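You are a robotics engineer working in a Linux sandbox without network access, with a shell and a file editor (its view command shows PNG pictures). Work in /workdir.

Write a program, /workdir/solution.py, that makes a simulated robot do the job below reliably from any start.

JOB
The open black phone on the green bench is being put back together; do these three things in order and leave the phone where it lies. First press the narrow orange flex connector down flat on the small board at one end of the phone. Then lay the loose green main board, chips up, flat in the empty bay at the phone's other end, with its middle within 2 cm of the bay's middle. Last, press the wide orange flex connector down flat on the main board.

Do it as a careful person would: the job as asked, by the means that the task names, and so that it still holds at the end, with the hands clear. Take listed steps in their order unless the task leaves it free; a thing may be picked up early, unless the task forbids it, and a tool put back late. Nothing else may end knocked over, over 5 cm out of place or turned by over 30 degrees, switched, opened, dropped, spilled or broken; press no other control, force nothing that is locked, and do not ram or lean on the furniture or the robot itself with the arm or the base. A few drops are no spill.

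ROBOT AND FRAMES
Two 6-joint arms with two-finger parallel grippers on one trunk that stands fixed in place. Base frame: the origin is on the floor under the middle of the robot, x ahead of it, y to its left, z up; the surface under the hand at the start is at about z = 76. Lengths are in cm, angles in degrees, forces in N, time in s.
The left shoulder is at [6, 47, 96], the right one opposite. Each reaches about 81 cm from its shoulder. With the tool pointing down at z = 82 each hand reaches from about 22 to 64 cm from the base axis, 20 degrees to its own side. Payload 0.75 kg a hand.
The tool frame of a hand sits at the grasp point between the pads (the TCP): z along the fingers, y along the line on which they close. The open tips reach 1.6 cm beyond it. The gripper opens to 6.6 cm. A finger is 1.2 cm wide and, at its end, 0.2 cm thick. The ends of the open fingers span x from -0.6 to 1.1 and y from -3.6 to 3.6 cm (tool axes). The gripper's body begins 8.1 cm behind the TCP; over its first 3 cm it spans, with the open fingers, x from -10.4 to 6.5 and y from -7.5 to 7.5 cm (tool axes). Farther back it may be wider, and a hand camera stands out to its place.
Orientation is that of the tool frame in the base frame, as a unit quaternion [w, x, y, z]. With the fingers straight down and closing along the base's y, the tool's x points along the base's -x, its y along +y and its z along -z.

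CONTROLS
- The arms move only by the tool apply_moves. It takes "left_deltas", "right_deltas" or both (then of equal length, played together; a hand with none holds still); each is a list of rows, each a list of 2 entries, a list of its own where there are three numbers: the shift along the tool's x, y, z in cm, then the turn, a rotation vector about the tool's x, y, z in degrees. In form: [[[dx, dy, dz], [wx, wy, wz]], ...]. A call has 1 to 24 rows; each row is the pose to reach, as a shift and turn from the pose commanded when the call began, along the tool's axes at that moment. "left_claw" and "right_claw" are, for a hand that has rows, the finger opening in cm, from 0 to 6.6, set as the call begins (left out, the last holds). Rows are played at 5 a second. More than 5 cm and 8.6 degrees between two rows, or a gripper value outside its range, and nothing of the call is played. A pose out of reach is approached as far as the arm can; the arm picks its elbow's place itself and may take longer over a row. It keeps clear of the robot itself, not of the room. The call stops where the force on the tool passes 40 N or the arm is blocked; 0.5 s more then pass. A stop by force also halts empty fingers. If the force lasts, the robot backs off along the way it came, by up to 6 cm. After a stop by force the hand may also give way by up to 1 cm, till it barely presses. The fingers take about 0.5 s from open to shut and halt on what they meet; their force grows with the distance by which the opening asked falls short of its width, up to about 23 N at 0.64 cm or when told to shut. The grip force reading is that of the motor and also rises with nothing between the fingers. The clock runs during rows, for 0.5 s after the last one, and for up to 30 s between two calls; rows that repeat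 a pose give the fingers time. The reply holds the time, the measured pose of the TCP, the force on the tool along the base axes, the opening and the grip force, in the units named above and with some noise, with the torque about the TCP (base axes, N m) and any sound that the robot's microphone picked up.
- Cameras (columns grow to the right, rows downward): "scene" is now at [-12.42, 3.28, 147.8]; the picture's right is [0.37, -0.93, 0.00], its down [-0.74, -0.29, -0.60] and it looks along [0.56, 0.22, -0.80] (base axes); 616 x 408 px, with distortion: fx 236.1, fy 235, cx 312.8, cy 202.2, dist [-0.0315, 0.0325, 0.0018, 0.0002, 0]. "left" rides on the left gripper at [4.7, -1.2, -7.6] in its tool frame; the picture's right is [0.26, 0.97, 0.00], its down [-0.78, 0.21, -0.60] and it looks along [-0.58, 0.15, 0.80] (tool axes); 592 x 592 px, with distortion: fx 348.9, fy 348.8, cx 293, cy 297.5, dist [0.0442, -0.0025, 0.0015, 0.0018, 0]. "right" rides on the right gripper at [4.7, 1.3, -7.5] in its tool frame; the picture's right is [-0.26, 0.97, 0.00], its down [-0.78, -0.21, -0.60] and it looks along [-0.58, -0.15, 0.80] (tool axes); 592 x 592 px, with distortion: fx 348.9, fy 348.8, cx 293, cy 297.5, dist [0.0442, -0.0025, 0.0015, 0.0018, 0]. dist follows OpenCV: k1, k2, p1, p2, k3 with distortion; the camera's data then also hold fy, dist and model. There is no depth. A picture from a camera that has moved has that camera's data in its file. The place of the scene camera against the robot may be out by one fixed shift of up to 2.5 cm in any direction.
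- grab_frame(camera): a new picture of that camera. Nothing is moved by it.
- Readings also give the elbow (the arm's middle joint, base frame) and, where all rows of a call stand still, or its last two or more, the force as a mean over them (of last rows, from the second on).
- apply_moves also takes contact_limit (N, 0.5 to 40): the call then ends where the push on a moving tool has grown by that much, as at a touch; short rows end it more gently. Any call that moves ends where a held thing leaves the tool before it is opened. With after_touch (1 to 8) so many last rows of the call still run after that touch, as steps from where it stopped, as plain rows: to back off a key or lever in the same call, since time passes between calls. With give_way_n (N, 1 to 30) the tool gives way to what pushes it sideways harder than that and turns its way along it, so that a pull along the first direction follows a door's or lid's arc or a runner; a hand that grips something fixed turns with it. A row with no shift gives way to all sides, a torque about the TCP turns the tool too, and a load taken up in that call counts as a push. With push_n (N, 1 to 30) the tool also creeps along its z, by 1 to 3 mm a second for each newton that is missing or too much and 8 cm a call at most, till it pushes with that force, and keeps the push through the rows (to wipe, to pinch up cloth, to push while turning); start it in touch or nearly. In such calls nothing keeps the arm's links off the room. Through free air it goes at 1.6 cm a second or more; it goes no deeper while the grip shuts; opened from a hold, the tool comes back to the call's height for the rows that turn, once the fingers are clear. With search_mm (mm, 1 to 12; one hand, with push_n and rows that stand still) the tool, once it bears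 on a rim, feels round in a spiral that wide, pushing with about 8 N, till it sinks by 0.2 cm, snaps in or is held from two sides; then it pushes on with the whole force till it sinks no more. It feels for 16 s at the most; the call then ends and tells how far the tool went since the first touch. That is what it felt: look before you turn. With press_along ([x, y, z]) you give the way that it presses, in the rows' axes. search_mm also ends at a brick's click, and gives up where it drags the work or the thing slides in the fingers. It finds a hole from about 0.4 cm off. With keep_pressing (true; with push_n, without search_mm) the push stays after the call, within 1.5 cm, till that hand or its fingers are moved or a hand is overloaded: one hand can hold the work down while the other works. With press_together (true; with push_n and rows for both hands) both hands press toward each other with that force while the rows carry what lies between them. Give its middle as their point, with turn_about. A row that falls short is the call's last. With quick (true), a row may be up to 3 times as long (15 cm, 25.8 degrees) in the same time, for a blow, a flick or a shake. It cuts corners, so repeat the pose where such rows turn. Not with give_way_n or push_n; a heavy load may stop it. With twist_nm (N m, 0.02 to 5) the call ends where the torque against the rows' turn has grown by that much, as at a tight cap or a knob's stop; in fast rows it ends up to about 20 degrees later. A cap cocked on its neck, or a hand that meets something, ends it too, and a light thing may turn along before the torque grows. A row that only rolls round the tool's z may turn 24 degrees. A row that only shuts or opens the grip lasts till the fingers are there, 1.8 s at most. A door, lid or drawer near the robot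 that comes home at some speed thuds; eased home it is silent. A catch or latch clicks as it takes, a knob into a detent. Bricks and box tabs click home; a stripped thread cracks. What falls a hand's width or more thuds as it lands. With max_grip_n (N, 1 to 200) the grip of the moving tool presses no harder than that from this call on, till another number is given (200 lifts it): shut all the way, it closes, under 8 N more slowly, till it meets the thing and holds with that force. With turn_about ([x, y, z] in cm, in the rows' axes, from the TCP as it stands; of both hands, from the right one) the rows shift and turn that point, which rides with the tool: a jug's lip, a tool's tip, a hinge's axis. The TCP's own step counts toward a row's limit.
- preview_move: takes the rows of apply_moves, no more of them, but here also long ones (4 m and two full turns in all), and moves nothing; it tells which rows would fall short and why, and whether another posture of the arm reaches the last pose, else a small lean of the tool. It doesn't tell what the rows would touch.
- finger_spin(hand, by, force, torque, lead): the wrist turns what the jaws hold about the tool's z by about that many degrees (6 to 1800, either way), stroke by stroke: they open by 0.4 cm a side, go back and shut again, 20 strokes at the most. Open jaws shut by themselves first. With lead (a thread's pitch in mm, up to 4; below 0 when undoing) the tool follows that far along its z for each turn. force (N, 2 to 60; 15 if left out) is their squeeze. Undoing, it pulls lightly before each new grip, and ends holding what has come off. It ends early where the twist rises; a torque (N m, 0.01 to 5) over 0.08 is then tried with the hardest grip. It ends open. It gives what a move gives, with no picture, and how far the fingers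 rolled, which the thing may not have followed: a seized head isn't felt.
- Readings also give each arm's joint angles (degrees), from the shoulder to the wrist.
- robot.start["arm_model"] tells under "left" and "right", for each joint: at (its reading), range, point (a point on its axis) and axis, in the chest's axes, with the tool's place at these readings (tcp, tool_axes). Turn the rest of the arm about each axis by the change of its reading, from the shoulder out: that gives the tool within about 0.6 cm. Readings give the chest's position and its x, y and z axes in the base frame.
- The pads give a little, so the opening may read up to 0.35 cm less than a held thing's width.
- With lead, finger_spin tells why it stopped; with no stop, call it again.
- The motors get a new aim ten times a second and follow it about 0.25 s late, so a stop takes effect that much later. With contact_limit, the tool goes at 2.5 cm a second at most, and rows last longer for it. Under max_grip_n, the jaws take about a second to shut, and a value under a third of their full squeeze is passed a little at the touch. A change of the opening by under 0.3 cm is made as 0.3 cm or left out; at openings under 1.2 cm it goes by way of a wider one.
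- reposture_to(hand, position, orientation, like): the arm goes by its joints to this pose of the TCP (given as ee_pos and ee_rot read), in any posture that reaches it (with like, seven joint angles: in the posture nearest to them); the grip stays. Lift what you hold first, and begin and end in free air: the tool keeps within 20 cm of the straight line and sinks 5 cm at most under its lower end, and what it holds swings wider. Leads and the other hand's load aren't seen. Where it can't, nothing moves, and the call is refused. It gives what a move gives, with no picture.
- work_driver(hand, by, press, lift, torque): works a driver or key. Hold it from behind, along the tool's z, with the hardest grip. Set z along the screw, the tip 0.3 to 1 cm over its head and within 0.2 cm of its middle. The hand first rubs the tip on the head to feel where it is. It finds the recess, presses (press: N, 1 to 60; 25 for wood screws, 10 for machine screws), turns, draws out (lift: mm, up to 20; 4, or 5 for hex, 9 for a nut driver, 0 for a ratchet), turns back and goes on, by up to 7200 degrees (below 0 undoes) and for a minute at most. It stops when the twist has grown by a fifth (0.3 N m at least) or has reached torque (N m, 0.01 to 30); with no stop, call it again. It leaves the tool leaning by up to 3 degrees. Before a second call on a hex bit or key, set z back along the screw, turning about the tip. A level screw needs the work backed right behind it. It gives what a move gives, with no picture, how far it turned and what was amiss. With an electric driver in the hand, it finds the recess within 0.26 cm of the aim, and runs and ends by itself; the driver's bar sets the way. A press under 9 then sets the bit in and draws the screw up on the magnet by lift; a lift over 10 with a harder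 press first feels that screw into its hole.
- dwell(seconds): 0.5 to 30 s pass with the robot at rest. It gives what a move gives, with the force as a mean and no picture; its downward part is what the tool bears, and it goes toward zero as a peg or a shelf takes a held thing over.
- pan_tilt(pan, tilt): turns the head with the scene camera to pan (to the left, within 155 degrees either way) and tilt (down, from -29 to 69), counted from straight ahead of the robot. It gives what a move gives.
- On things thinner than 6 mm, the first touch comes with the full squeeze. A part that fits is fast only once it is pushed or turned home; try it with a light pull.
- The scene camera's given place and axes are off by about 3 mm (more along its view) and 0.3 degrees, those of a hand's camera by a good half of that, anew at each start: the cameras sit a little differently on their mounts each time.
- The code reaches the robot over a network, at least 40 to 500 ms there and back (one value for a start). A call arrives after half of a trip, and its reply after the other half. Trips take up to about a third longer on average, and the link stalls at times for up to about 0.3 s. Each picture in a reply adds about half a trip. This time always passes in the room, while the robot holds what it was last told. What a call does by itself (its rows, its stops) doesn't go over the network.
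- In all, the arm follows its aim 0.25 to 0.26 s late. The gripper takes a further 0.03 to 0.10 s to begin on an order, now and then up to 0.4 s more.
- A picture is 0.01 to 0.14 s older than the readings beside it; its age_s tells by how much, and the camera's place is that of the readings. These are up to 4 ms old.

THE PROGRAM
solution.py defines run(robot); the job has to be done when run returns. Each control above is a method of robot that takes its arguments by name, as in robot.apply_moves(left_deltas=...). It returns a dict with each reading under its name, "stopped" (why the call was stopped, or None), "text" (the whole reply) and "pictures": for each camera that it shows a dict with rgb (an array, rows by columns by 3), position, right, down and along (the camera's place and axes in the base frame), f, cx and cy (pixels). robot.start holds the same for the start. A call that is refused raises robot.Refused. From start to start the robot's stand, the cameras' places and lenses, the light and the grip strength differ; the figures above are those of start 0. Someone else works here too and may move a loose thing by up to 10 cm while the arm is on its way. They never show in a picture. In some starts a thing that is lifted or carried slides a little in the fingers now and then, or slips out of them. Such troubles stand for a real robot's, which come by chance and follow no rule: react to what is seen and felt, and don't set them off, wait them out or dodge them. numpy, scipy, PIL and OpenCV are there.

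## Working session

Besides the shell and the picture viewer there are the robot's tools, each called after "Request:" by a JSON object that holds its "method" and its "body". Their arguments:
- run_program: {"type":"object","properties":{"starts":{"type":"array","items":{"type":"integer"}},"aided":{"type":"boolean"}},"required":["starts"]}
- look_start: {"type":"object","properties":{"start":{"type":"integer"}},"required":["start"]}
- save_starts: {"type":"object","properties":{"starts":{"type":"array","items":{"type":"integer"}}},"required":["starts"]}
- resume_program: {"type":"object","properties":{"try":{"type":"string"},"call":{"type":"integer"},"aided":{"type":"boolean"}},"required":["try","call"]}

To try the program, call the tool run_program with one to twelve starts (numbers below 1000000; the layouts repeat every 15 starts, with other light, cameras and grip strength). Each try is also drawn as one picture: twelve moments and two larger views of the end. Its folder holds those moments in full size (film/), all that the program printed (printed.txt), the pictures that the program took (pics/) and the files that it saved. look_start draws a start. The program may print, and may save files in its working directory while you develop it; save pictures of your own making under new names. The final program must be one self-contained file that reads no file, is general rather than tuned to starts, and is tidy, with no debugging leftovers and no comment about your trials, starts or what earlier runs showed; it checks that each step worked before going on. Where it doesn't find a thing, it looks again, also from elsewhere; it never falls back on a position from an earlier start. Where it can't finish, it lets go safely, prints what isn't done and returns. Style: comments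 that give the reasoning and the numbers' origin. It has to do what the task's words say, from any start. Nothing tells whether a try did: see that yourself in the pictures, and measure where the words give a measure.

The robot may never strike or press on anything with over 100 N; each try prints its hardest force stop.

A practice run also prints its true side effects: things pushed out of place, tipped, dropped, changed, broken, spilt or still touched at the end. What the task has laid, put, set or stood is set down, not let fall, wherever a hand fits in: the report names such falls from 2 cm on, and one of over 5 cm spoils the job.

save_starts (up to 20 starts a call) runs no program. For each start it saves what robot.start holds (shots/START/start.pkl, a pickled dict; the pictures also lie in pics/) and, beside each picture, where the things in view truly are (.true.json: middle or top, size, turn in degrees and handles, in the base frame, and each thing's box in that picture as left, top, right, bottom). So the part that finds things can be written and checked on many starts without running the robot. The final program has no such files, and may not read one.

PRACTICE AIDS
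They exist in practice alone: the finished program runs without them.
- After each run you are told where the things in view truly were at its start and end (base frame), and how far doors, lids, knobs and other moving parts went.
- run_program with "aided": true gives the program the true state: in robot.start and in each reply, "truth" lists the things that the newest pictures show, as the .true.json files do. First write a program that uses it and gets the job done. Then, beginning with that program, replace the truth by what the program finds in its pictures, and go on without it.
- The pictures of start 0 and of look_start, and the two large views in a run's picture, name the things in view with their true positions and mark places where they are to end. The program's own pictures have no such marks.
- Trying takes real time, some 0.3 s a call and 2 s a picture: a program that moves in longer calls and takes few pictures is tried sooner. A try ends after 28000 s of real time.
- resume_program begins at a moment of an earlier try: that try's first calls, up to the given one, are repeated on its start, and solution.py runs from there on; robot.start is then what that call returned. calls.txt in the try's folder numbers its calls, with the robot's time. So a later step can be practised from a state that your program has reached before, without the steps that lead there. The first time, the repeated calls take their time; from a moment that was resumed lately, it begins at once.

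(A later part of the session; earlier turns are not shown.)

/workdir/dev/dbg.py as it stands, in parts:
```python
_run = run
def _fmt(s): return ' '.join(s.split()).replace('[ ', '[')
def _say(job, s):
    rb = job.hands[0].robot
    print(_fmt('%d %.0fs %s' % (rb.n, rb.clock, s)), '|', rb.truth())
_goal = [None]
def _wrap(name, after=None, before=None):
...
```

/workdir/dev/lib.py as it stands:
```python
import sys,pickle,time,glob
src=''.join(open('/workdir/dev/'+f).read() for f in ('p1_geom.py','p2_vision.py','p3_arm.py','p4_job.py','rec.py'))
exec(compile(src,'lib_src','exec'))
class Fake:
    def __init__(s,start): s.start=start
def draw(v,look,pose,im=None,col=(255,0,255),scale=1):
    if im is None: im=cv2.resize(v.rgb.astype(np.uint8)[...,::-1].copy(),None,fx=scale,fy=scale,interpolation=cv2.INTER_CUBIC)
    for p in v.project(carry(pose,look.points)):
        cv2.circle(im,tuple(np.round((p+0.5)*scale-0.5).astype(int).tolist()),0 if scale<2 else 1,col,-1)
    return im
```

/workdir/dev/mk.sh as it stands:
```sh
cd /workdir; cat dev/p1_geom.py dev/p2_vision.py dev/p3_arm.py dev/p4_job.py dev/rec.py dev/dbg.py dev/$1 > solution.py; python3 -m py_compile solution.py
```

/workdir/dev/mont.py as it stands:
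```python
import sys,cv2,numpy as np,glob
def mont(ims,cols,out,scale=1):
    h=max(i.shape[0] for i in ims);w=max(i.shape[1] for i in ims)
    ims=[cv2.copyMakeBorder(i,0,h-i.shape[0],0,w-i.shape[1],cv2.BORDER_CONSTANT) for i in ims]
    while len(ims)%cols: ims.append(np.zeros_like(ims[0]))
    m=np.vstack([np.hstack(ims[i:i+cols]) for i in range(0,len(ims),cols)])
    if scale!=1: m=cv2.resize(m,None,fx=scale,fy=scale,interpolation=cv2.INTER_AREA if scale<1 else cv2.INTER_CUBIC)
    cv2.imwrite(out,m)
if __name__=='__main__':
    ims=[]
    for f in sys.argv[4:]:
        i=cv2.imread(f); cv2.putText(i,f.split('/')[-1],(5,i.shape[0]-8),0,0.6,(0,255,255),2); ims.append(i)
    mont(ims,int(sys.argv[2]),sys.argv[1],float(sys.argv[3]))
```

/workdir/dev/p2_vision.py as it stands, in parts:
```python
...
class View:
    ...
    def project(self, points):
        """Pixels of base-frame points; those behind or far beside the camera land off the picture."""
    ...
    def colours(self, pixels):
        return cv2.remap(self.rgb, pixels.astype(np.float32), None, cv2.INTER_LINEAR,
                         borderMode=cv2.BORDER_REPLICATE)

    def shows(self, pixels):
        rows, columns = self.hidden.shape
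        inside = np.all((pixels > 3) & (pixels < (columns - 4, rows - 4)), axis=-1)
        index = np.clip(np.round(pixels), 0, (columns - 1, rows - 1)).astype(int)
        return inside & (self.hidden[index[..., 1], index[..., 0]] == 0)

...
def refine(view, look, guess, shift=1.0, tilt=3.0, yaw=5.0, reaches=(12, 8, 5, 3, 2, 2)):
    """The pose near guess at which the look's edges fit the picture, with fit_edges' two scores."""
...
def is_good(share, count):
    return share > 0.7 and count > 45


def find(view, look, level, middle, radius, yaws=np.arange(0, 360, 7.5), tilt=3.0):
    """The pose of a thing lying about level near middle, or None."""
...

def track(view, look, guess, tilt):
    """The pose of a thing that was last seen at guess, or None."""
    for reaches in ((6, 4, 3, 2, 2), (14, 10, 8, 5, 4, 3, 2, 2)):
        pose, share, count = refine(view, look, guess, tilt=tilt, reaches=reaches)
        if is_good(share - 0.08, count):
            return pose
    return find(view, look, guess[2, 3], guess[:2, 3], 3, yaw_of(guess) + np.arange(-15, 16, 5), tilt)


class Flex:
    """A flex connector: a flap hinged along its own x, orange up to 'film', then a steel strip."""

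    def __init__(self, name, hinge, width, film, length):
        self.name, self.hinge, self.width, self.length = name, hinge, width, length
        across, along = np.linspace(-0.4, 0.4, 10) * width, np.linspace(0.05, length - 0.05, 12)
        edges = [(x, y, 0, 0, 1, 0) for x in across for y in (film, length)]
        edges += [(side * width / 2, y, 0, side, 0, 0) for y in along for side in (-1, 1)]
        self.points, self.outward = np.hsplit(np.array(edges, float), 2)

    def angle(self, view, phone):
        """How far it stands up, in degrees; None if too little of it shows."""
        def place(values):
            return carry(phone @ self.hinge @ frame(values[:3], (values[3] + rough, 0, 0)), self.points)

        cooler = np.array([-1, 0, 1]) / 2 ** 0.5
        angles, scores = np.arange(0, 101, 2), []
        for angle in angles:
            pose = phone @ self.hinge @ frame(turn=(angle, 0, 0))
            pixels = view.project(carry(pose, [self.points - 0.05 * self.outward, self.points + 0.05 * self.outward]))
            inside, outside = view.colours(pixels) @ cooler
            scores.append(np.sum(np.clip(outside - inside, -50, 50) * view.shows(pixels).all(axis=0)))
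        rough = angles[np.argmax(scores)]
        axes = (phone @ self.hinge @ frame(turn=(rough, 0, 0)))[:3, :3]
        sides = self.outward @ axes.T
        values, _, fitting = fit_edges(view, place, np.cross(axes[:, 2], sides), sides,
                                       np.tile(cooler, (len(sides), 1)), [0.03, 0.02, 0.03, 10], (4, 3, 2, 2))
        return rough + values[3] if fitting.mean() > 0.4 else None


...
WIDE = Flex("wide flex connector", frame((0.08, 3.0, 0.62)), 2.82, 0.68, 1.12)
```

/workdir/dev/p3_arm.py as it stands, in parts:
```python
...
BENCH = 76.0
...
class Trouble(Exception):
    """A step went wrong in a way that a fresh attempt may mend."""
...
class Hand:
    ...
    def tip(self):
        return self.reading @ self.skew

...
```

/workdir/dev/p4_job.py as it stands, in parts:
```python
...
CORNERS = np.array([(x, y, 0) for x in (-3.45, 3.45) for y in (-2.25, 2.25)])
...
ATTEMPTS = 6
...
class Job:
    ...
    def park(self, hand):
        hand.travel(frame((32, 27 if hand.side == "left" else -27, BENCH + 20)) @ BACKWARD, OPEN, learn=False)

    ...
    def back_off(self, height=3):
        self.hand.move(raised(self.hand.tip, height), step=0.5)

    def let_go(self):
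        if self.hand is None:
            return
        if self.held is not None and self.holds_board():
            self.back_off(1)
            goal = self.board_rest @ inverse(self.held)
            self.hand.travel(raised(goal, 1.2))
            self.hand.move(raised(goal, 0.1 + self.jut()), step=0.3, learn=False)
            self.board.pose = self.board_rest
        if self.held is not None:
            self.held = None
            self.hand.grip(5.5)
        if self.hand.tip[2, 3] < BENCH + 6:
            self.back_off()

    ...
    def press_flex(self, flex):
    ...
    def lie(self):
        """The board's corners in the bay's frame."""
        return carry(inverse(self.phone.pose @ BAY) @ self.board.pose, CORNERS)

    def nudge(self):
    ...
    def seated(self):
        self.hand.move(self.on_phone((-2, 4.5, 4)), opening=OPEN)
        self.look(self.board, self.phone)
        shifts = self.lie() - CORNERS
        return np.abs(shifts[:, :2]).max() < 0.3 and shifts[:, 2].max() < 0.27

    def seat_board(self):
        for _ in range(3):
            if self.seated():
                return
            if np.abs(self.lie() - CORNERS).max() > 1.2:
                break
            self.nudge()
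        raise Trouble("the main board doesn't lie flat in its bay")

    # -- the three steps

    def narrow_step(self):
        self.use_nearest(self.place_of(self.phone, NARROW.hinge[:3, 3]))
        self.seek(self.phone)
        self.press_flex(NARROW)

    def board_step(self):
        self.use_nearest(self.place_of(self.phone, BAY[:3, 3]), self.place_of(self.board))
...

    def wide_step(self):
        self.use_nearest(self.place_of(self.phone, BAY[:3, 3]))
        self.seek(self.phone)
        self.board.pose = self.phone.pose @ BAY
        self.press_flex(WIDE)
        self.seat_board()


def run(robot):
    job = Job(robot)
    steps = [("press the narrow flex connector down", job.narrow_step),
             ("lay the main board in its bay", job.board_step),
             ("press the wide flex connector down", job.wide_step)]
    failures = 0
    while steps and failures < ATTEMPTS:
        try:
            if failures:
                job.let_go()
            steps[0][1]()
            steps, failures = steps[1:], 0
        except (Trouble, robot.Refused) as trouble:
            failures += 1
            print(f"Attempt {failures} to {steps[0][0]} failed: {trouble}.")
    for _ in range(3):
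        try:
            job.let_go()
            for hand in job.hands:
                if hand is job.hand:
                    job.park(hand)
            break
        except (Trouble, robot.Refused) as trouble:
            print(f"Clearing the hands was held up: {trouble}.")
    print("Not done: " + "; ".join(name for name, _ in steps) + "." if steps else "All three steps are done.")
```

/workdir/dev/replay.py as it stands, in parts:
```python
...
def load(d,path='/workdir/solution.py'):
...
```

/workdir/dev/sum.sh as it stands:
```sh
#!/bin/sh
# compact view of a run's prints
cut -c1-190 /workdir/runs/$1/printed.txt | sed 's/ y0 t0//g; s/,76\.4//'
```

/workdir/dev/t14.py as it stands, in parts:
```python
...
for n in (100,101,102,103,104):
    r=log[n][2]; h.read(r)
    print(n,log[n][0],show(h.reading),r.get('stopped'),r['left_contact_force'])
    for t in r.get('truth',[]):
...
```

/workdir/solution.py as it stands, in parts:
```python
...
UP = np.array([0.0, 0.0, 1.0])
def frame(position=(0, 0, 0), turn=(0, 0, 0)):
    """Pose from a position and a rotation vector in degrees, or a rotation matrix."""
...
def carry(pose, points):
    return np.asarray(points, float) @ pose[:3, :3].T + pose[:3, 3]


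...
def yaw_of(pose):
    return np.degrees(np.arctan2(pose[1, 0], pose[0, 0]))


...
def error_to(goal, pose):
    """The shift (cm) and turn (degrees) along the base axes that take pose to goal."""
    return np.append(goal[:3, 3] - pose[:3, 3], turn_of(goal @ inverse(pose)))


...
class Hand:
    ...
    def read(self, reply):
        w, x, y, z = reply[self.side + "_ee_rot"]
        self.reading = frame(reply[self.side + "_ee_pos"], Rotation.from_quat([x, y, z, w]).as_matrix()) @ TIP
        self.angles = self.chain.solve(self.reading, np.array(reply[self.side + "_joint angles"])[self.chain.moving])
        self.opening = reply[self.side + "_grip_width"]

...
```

```bash
cd /workdir; sed -i "s/    r=log\[n\]\[2\]; h.read(r)/    r=log[n][2]; 'left_ee_rot' in r and h.read(r)/; s/,r\['left_contact_force'\])/,r.get('left_contact_force'))/" dev/t14.py; python3 dev/t14.py | tail -36; python3 - <<'E'
import pickle
log=pickle.load(open('/workdir/runs/018_start4/log.pkl','rb'))
print(log[104][2].keys()); print(log[104][2]['text'][:1500])
E
```

```text
   age 0.12
101 apply_moves [43.54  0.43 77.43] [ -5.67   7.62 176.88] None [11.8, -14.9, -0.5]
     {'name': 'main board', 'centre': [43.2, 3.7, 76.7], 'yaw': -90.0, 'tilt': 0}
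     {'name': 'wide flex connector', 'centre': [43.3, 1.5, 77.2], 'now': 58.7}
     {'name': 'open black phone', 'centre': [43.2, -1.9, 76.4], 'yaw': -90.0, 'tilt': 0}
102 grab_frame [43.54  0.43 77.43] [ -5.67   7.62 176.88] None None
     {'name': 'main board', 'centre': [43.2, 3.7, 76.7], 'yaw': -90.0, 'tilt': 0}
     {'name': 'wide flex connector', 'centre': [43.3, 1.5, 77.2], 'now': 58.7}
     {'name': 'open black phone', 'centre': [43.2, -1.9, 76.4], 'yaw': -90.0, 'tilt': 0}
   age 0.137
103 apply_moves [43.38  2.54 77.41] [ -1.42   2.65 177.  ] None [-8.4, 9.1, -1.8]
     {'name': 'main board', 'centre': [43.1, 3.7, 76.7], 'yaw': -90.0, 'tilt': 0}
     {'name': 'wide flex connector', 'centre': [43.3, 1.7, 77.0], 'now': 39.4}
     {'name': 'open black phone', 'centre': [43.2, -1.9, 76.4], 'yaw': -90.0, 'tilt': 0}
104 grab_frame [43.38  2.54 77.41] [ -1.42   2.65 177.  ] None None
     {'name': 'main board', 'centre': [43.1, 3.7, 76.7], 'yaw': -90.0, 'tilt': 0}
     {'name': 'wide flex connector', 'centre': [43.3, 1.7, 77.0], 'now': 39.4}
     {'name': 'open black phone', 'centre': [43.2, -1.9, 76.4], 'yaw': -90.0, 'tilt': 0}
   age 0.111
[43.52 -1.44 75.85] [ 0.    0.   -2.84] -> [43.57 -0.93 76.59] [ 0.04 -0.01 -3.62] 0.42 57
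[42.84 -2.81 75.85] [0.   0.   2.16] -> [42.95 -2.81 75.87] [ 0.07 -0.06  1.71] 0.17 22
[44.89 -2.12 75.85] [  0.     0.   -17.84] -> [44.98 -2.14 75.63] [  0.04  -0.   -17.59] 0.12 24
[44.21 -3.49 75.85] [ 0.    0.   12.16] -> [44.11 -3.45 75.77] [ 0.04  0.02 10.01] 0.13 22
[44.89 -0.42 75.85] [  0.     0.   -17.84] -> [44.91 -0.53 75.68] [ -0.04   0.01 -18.74] 0.09 17
[44.21 -3.49 75.85] [  0.     0.   -12.84] -> [44.04 -3.92 75.39] [  0.03   0.02 -11.51] 0.08 15
[44.21 -0.07 75.85] [0.   0.   7.16] -> [44.16 -0.09 75.91] [0.07 0.   7.23] 0.1 16
[44.89 -2.12 75.85] [0.   0.   7.16] -> [44.91 -2.28 75.58] [ 0.05 -0.    5.22] 0.14 25
-0.4 -0.4 -> [43.31 -1.7  75.91] [ 0.14  0.09 -2.9 ] 0.59 82
-0.4 0 -> [43.32 -1.4  75.9 ] [ 0.09  0.13 -2.88] 0.94 131
-0.4 0.4 -> [43.35 -0.89 75.91] [ 0.03  0.02 -2.89] 0.52 71
0 -0.4 -> [43.72 -0.93 76.6 ] [-0.12 -0.05 -2.92] 0.43 60
0 0 -> [43.57 -0.93 76.59] [ 0.04 -0.01 -3.62] 0.42 57
0 0.4 -> [43.72 -0.93 76.6 ] [-0.12 -0.05 -2.92] 0.43 60
0.4 -0.4 -> [43.78 -2.05 75.58] [-0.12 -0.02 -2.93] 0.22 35
0.4 0 -> [43.82 -1.45 75.86] [-0.13  0.07 -2.94] 0.33 52
0.4 0.4 -> [43.82 -1.02 75.47] [ 0.   -0.02 -2.94] 0.27 42
dict_keys(['stopped', 'text', 'taken', 'truth', 'pictures'])
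taken
```

```bash
cd /workdir; python3 - <<'E'
p='dev/p2_vision.py'; s=open(p).read()
old=s[s.index('def track('):s.index('class Flex:')]
new='''def snapped(view, look, guess):
    """guess, shifted in its own plane to where the look's edges show best."""
    steps = np.linspace(-0.8, 0.8, 21)
    shifts = np.array([(x, y, 0) for x in steps for y in steps])
    across = 0.07 * np.cross(UP, look.tangents)
    inner, outer = (view.project(carry(guess, shifts[:, None] + look.points + side)) for side in (across, -across))
    contrast = np.sum((view.colours(inner) - view.colours(outer)) * look.steps, axis=2)
    return guess @ frame(shifts[np.sum(np.clip(contrast, -40, 40) * view.shows(inner), axis=1).argmax()])


def track(view, look, guess, tilt):
    """The pose of a thing that was last seen at guess, or None."""
    near = snapped(view, look, guess)
    for start, reaches in ((near, (6, 4, 3, 2, 2)), (guess, (6, 4, 3, 2, 2)), (near, (14, 10, 8, 5, 4, 3, 2, 2))):
        pose, share, count = refine(view, look, start, tilt=tilt, reaches=reaches)
        if is_good(share - 0.08, count):
            return pose
    return find(view, look, guess[2, 3], guess[:2, 3], 3, yaw_of(guess) + np.arange(-15, 16, 5), tilt)


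'''
open(p,'w').write(s.replace(old,new))
E
cat > dev/t15.py <<'E'
# replay a run with its own solution.py, collect every track() call, then test the present track() with perturbed guesses
import sys; sys.path.append('/workdir/dev')
import lib as L, replay, numpy as np, time, io, contextlib
rng=np.random.default_rng(0)
for d in sys.argv[1:]:
    g,r,log=replay.load(d,d+'/solution.py')
    calls=[]; tr=g['track']
    def spy(view,look,guess,tilt):
        p=tr(view,look,guess,tilt); calls.append((r.i,view,look is g['PHONE'],guess,tilt,p)); return p
    g['track']=spy; g['_say']=lambda *a:None
    with contextlib.redirect_stdout(io.StringIO()):
        try: g['_run'](r)
        except (EOFError,AssertionError) as e: pass
    bad=[0,0]; tot=0; t=0
    for n,view,isph,guess,tilt,p in calls:
        if p is None: print(n,'orig none'); continue
        look=L.PHONE if isph else L.BOARD
        for k in range(4):
            gs=L.frame(rng.normal(0,(0.25,0.25,0.1)))@guess@L.frame(turn=(0,0,rng.normal(0,0.6)))
            tot+=1
            for j,(f,lk) in enumerate(((tr,g['PHONE'] if isph else g['BOARD']),(L.track,look))):
                t0=time.time(); q=f(view,lk,gs,tilt); t+=j*(time.time()-t0)
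                e=None if q is None else np.abs(L.error_to(q,p))
                if e is None or e[:3].max()>0.06 or e[3:].max()>1.2:
                    bad[j]+=1
                    if j: print(n,'phone' if isph else 'board',e)
    print(d,'bad old/new',bad,'of',tot,'time',t/max(tot,1))
E
time python3 dev/t15.py runs/017_start4 runs/016_start1 runs/013_start3
```

```text
runs/017_start4 bad old/new [11, 0] of 180 time 0.028043593300713432
runs/016_start1 bad old/new [1, 0] of 40 time 0.027387237548828124Traceback (most recent call last):
  File "/workdir/dev/t15.py", line 12, in <module>
    try: g['_run'](r)
         ~^^^^^^^^
KeyError: '_run'

real	0m34.740s
user	0m34.982s
sys	0m0.879s
```

```bash
cd /workdir; sh dev/mk.sh f2.py
```

```text
(no output)
```

Request:
{"method": "resume_program", "body": {"try": "017_start4", "call": 83, "aided": true}}

```text
start 4: the program ran to its end; ended at 295 s after 97 calls; force stops 0; side effects: none; picture: runs/019_start4/film.png
truly, at the start (base frame, cm): narrow flex connector middle [44.0, -8.5, 76.8], turned to 22.0 degrees (shut 0.0, open 100.0); main board middle [42.0, 14.0, 77.4], turned -90.0 degrees; main board bay top [43.0, 3.6, 76.3], turned -89.0 degrees; wide flex connector middle [43.1, 1.7, 76.9], turned to 24.0 degrees (shut 0.0, open 100.0); alcohol dabber pot middle [53.5, 22.5, 78.6], turned -90.0 degrees; opening pick middle [53.9, 30.1, 76.1], turned 10.0 degrees; opening pick middle [54.8, 33.7, 76.1], turned -40.0 degrees; opening pick middle [54.4, 37.0, 76.1], turned -90.0 degrees; ceramic soldering tile middle [42.0, 14.0, 76.6], turned -90.0 degrees; screw tray middle [48.4, 44.5, 76.9], turned -90.0 degrees; board brush middle [62.4, 30.3, 76.4], turned -10.0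 degrees; charging board middle [42.4, -9.1, 76.5], turned -90.0 degrees; open black phone middle [43.0, -2.0, 76.4], turned -90.0 degrees; cross-head precision screwdriver middle [59.9, 42.5, 76.7], turned -95.0 degrees; star precision screwdriver middle [63.5, 42.1, 76.7], turned -91.0 degrees; pry stick middle [52.8, 50.8, 76.2], turned 16.0 degrees
truly, at the end (base frame, cm): main board middle [43.0, 3.9, 76.7], turned -90.0 degrees; main board bay top [42.9, 3.9, 76.3], turned -88.0 degrees; wide flex connector middle [43.0, 1.9, 77.0], turned to 38.6 degrees (shut 0.0, open 100.0); open black phone middle [43.0, -1.7, 76.4], turned -90.0 degrees; power key middle [46.8, 0.2, 76.4], slid to -0.0 (shut 0.0, open 0.1); ceramic soldering tile middle [42.0, 14.0, 76.6], turned -90.0 degrees; charging board middle [42.4, -8.8, 76.5], turned -90.0 degrees; bench drawer middle [51.3, -4.2, 65.9], slid to 0.0 (shut 0.0, open 32.0); alcohol dabber pot middle [53.5, 22.5, 78.6], turned -90.0 degrees; warmer dial middle [60.5, -9.5, 79.8], turned to 0.0 degrees (shut 0.0, open 270.0); flux swab middle [44.1, -31.0, 76.3], turned -4.0 degrees; warmer switch middle [61.1, -14.8, 79.8], turned to -11.0 degrees (shut -11.0, open 11.0); screen warmer middle [68.0, -7.0, 80.5], turned -90.0 degrees; flux jar lid middle [55.0, -27.0, 78.8], turned -90.0 degrees; cell tester middle [68.0, 15.5, 77.2], turned -90.0 degrees; opening pick middle [53.9, 30.1, 76.1], turned 10.0 degrees
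truly, parts that move: narrow flex connector turns from 0 (shut) to 100 (open) degrees: 22 at the start, 1.5 to 22 on the way, 1.8 at the end; wide flex connector turns from 0 (shut) to 100 (open) degrees: 24 at the start, 1.7 to 58.7 on the way, 38.6 at the end; warmer dial turns from 0 (shut) to 270 (open) degrees: 0 at the start, 0 to 0 on the way, 0 at the end; bench drawer slides from 0 (shut) to 320 (open) mm: 0 at the start, 0 to 0 on the way, 0 at the end; warmer switch turns from -11 (shut) to 11 (open) degrees: -11 at the start, -11 to -11 on the way, -11 at the end; power key slides from 0 (shut) to 1 (open) mm: -0 at the start, -0 to -0 on the way, -0 at the end
39 0.45 -0.11] | b 43.1,3.7,76.7 y0 t0 n2 p 43.1,-1.9,76.4 y0 t0 w38
112 206s look miss [-0.03 -0.25 0.26 -0.5 0.3 0.01] | b 43.1,3.7,76.7 y0 t0 n2 p 43.1,-1.9,76.4 y0 t0 w26
118 214s look miss [-0.13 0.04 -0.11 0.5 1.13 0.1 ] | b 43.1,3.7,76.7 y0 t0 n2 p 43.1,-1.9,76.4 y0 t0 w24
126 223s look tip [0.17 3.81 0.9 ] | b 43.1,3.7,76.7 y0 t0 n2 p 43.1,-1.9,76.4 y0 t0 w13
    [('main board', None, [76.5, 76.8], 0), ('wide flex connector', 12.9, None, None)]
128 225s look tip [0.16 3.82 0.83] | b 43.1,3.7,76.7 y0 t0 n2 p 43.1,-1.9,76.4 y0 t0 w10
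    [('main board', None, [76.5, 76.8], 0), ('wide flex connector', 9.8, None, None)]
131 228s look tip [0.2 3.76 0.81] | b 43.1,3.7,76.7 y0 t1 n2 p 43.1,-1.9,76.4 y0 t0 w8
    [('main board', None, [76.5, 76.9], 1), ('wide flex connector', 8.5, None, None)]
141 240s look tip [0.25 3.63 0.76] | b 43.0,3.8,76.7 y0 t3 n2 p 43.0,-1.8,76.4 y0 t0 w3
    [('main board', None, [76.4, 76.9], 3), ('wide flex connector', 3.3, None, None)]
163 265s look tip [0.2 3.69 0.72] | b 42.9,3.9,76.7 y0 t3 n2 p 43.0,-1.7,76.4 y0 t0 w3
    [('main board', None, [76.4, 76.9], 3), ('wide flex connector', 3.3, None, None)]
165 269s look tip [0.1 3.82 1.55] | b 42.9,3.9,76.7 y0 t3 n2 p 43.0,-1.7,76.4 y0 t0 w3
    [('main board', None, [76.4, 76.9], 3), ('wide flex connector', 3.3, None, None)]
168 274s look tip [-0.03 3.86 0.64] | b 43.0,3.9,76.6 y0 t3 n2 p 43.0,-1.7,76.4 y0 t0 w2
    [('main board', None, [76.3, 76.9], 3), ('wide flex connector', 1.7, None, None)]
170 278s look tip [-0.17 4.05 1.23] | b 42.9,3.9,76.7 y0 t3 n2 p 43.0,-1.7,76.4 y0 t0 w3
    [('main board', None, [76.4, 76.9], 3), ('wide flex connector', 3.2, None, None)]
174 286s look tip [2.04 6.98 0.56] | b 43.0,3.9,76.6 y0 t3 p 43.0,-1.7,76.4 y0 t0 w38
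    [('main board', None, [76.3, 76.9], 3), ('wide flex connector', 37.5, None, None)]
176 289s look tip [2. 7.11 1.56] | b 43.0,3.9,76.7 y0 t0 p 43.0,-1.7,76.4 y0 t0 w39
    [('main board', None, [76.5, 76.8], 0), ('wide flex connector', 38.6, None, None)]
178 292s look tip [1.9 3.55 4.06] | b 43.0,3.9,76.7 y0 t0 n2 p 43.0,-1.7,76.4 y0 t0 w39
178 292s ANGLE wide 42.1 | b 43.0,3.9,76.7 y0 t0 n2 p 43.0,-1.7,76.4 y0 t0 w39
180 294s look tip [-1.87 4.77 3.98] edge [-0.1 3.27 0.41] [-1.05 -0.19 -0.77] | b 43.0,3.9,76.7 y0 t0 p 43.0,-1.7,76.4 y0 t0 w39
180 294s SEATED True z [-0.02 -0.1 0.01 -0.08] | b 43.0,3.9,76.7 y0 t0 p 43.0,-1.7,76.4 y0 t0 w39
    [('main board', None, [76.5, 76.8], 0), ('wide flex connector', 38.6, None, None)]
```

```bash
cd /workdir; ls runs/017_start4/pics | grep png | tr '\n' ' '; cat dev/ortho.py | head -30; ls runs/019_start4/pics | grep png | tr '\n' ' '
```

```text
000_left.png 000_right.png 000_scene.png 007_right.png 010_right.png 012_right.png 015_right.png 017_right.png 023_right.png 027_right.png 031_right.png 037_left.png 039_left.png 042_left.png 045_left.png 048_left.png 051_left.png 053_left.png 056_left.png 059_left.png 062_left.png 064_left.png 067_left.png 069_left.png 071_left.png 074_left.png 077_left.png 080_left.png 082_left.png 085_left.png 087_left.png 089_left.png 093_left.png 097_left.png 100_left.png 103_left.png 106_left.png 108_left.png 110_left.png 116_left.png 118_left.png 123_left.png 126_left.png 130_left.png 132_left.png import pickle,cv2,numpy as np
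def proj(p,R,C,X):
    q=(X-C)@R.T; x=q[...,0]/q[...,2];y=q[...,1]/q[...,2]
    k1,k2,p1,p2,k3=p['dist'];r2=x*x+y*y;f=1+k1*r2+k2*r2*r2
    return np.stack([(x*f+2*p1*x*y+p2*(r2+2*x*x))*p['f']+p['cx'],(y*f+p1*(r2+2*y*y)+2*p2*x*y)*p['fy']+p['cy']],-1)
def ortho(p,R,C,x0,x1,y0,y1,z,s):
    # columns: y, rows: x
    ys=y0+(np.arange(int((y1-y0)*s))+.5)/s; xs=x0+(np.arange(int((x1-x0)*s))+.5)/s
    Y,X=np.meshgrid(ys,xs); uv=proj(p,R,C,np.stack([X,Y,np.full_like(X,z)],-1)).astype(np.float32)
    return cv2.remap(p['rgb'][...,::-1],uv[...,0],uv[...,1],cv2.INTER_CUBIC)
def grid(im,x0,x1,y0,y1,s,st=1):
    im=im.copy()
    for y in np.arange(np.ceil(y0),y1,st):
        u=int(round((y-y0)*s));cv2.line(im,(u,0),(u,14),(0,0,255),1);cv2.putText(im,'%g'%y,(u+2,26),0,0.5,(0,0,255),1)
        for x in np.arange(np.ceil(x0),x1,st): cv2.circle(im,(u,int(round((x-x0)*s))),1,(255,0,0),-1)
    for x in np.arange(np.ceil(x0),x1,st):
        v=int(round((x-x0)*s));cv2.line(im,(0,v),(14,v),(0,0,255),1);cv2.putText(im,'%g'%x,(16,v+4),0,0.5,(0,0,255),1)
    return im
108_left.png 110_left.png 113_left.png 115_left.png 120_left.png 126_left.png 128_left.png 135_left.png 137_left.png 141_left.png 147_left.png 156_left.png 158_left.png 161_left.png 172_left.png 196_left.png 199_left.png 202_left.png 204_left.png 209_left.png 211_left.png 213_left.png 215_left.png 
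```

```bash
cd /workdir; python3 - <<'E'
import cv2,sys
sys.path.append('dev'); from mont import mont
a=cv2.imread('runs/017_start4/pics/051_left.png'); b=cv2.imread('runs/019_start4/pics/215_left.png'); c=cv2.imread('runs/017_start4/pics/130_left.png'); d=cv2.imread('runs/017_start4/pics/071_left.png')
mont([a[:300],b[:300],c[:300],d[:300]],2,'v/m.png',1.4)
E
```

```text
(no output)
```

View /workdir/v/m.png

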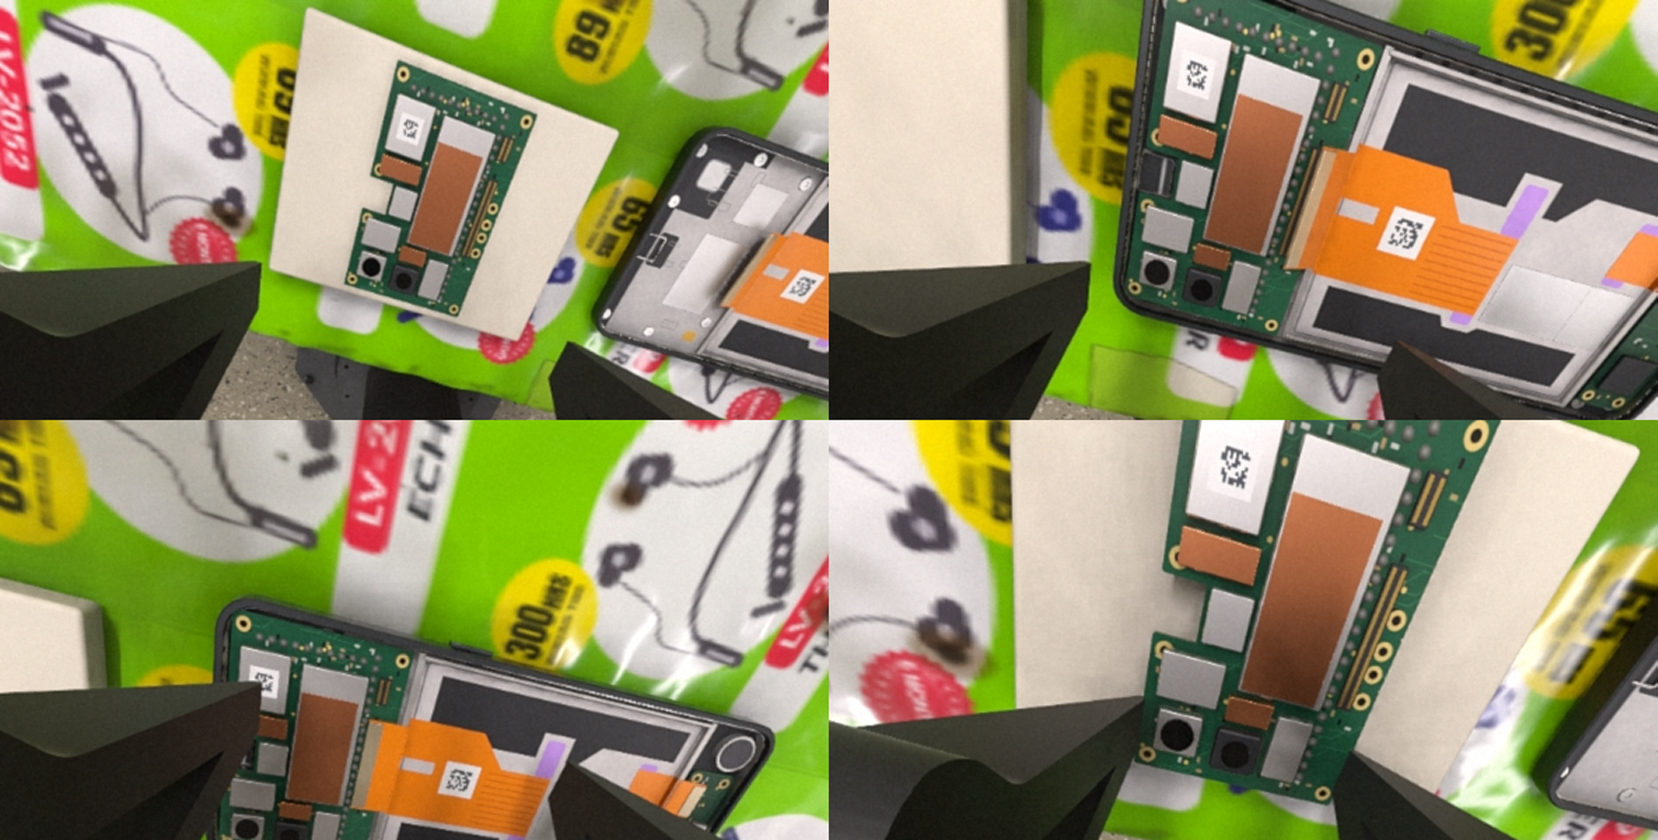

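```bash
cd /workdir; df -h . | tail -1; du -sh runs; python3 - <<'E'
p='dev/p4_job.py'; s=open(p).read()
a=s.index('    def seat_board(self):'); b=s.index('    # -- the three steps')
s=s[:a]+'''    def seat_board(self):
        nudges = 0
        while not self.seated():
            if nudges == 3 or np.abs(self.lie() - CORNERS).max() > 1.2:
                raise Trouble("the main board doesn't lie flat in its bay")
            self.nudge()
            nudges += 1

'''+s[b:]
a=s.index('    def wide_step(self):')
s=s[:a]+'''    def wide_step(self):
        self.press_flex(WIDE)
        if not self.seated():
            raise Trouble("the main board no longer lies flat in its bay")

    def finish(self):
        self.let_go()
        self.park(self.hand)


def run(robot):
    job = Job(robot)
    steps = [("press the narrow flex connector down", job.narrow_step),
             ("lay the main board in its bay", job.board_step),
             ("press the wide flex connector down", job.wide_step)]
    done, failures = 0, [0] * len(steps)
    while done < len(steps) and max(failures) < ATTEMPTS:
        name, step = steps[done]
        try:
            job.let_go()
            step()
            done += 1
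        except (Trouble, robot.Refused) as trouble:
            failures[done] += 1
            print(f"Attempt {failures[done]} to {name} failed: {trouble}.")
            done = min(done, 1)  # the wide flex is only pressed on a board that was just seen to be seated
    for _ in range(ATTEMPTS):
        try:
            job.finish()
            break
        except (Trouble, robot.Refused) as trouble:
            print(f"Clearing the hand was held up: {trouble}.")
    left = [name for name, _ in steps[done:]]
    print(f"Not done: {'; '.join(left)}." if left else "All three steps are done.")
'''
s=s.replace('''        if self.hand.tip[2, 3] < BENCH + 6:
            self.back_off()''','''        if self.hand.tip[2, 3] < BENCH + 3:
            self.back_off()''')
open(p,'w').write(s)
p='dev/dbg.py'; s=open(p).read()
s=s.replace("_run = run\n","_run = run\n_print = print\ndef print(*a, **k):\n    with open('dbg.txt', 'a') as f: _print(*a, file=f)\n    if str(a[0])[:3] in ('Att', 'Not', 'All', 'Cle', '  [', '   '): _print(*a)\n")
open(p,'w').write(s)
open('dev/sum.sh','w').write('''#!/bin/sh
cut -c1-190 /workdir/runs/$1/dbg.txt | sed 's/ y0 t0//g; s/,76\\.4//'
''')
E
sh dev/mk.sh f1.py; grep -n "self.hand is None" dev/p4_job.py
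```

```text
/dev/vda        252G  2.4G   79G   3% /
765M	runs
112:        if self.hand is None:
```

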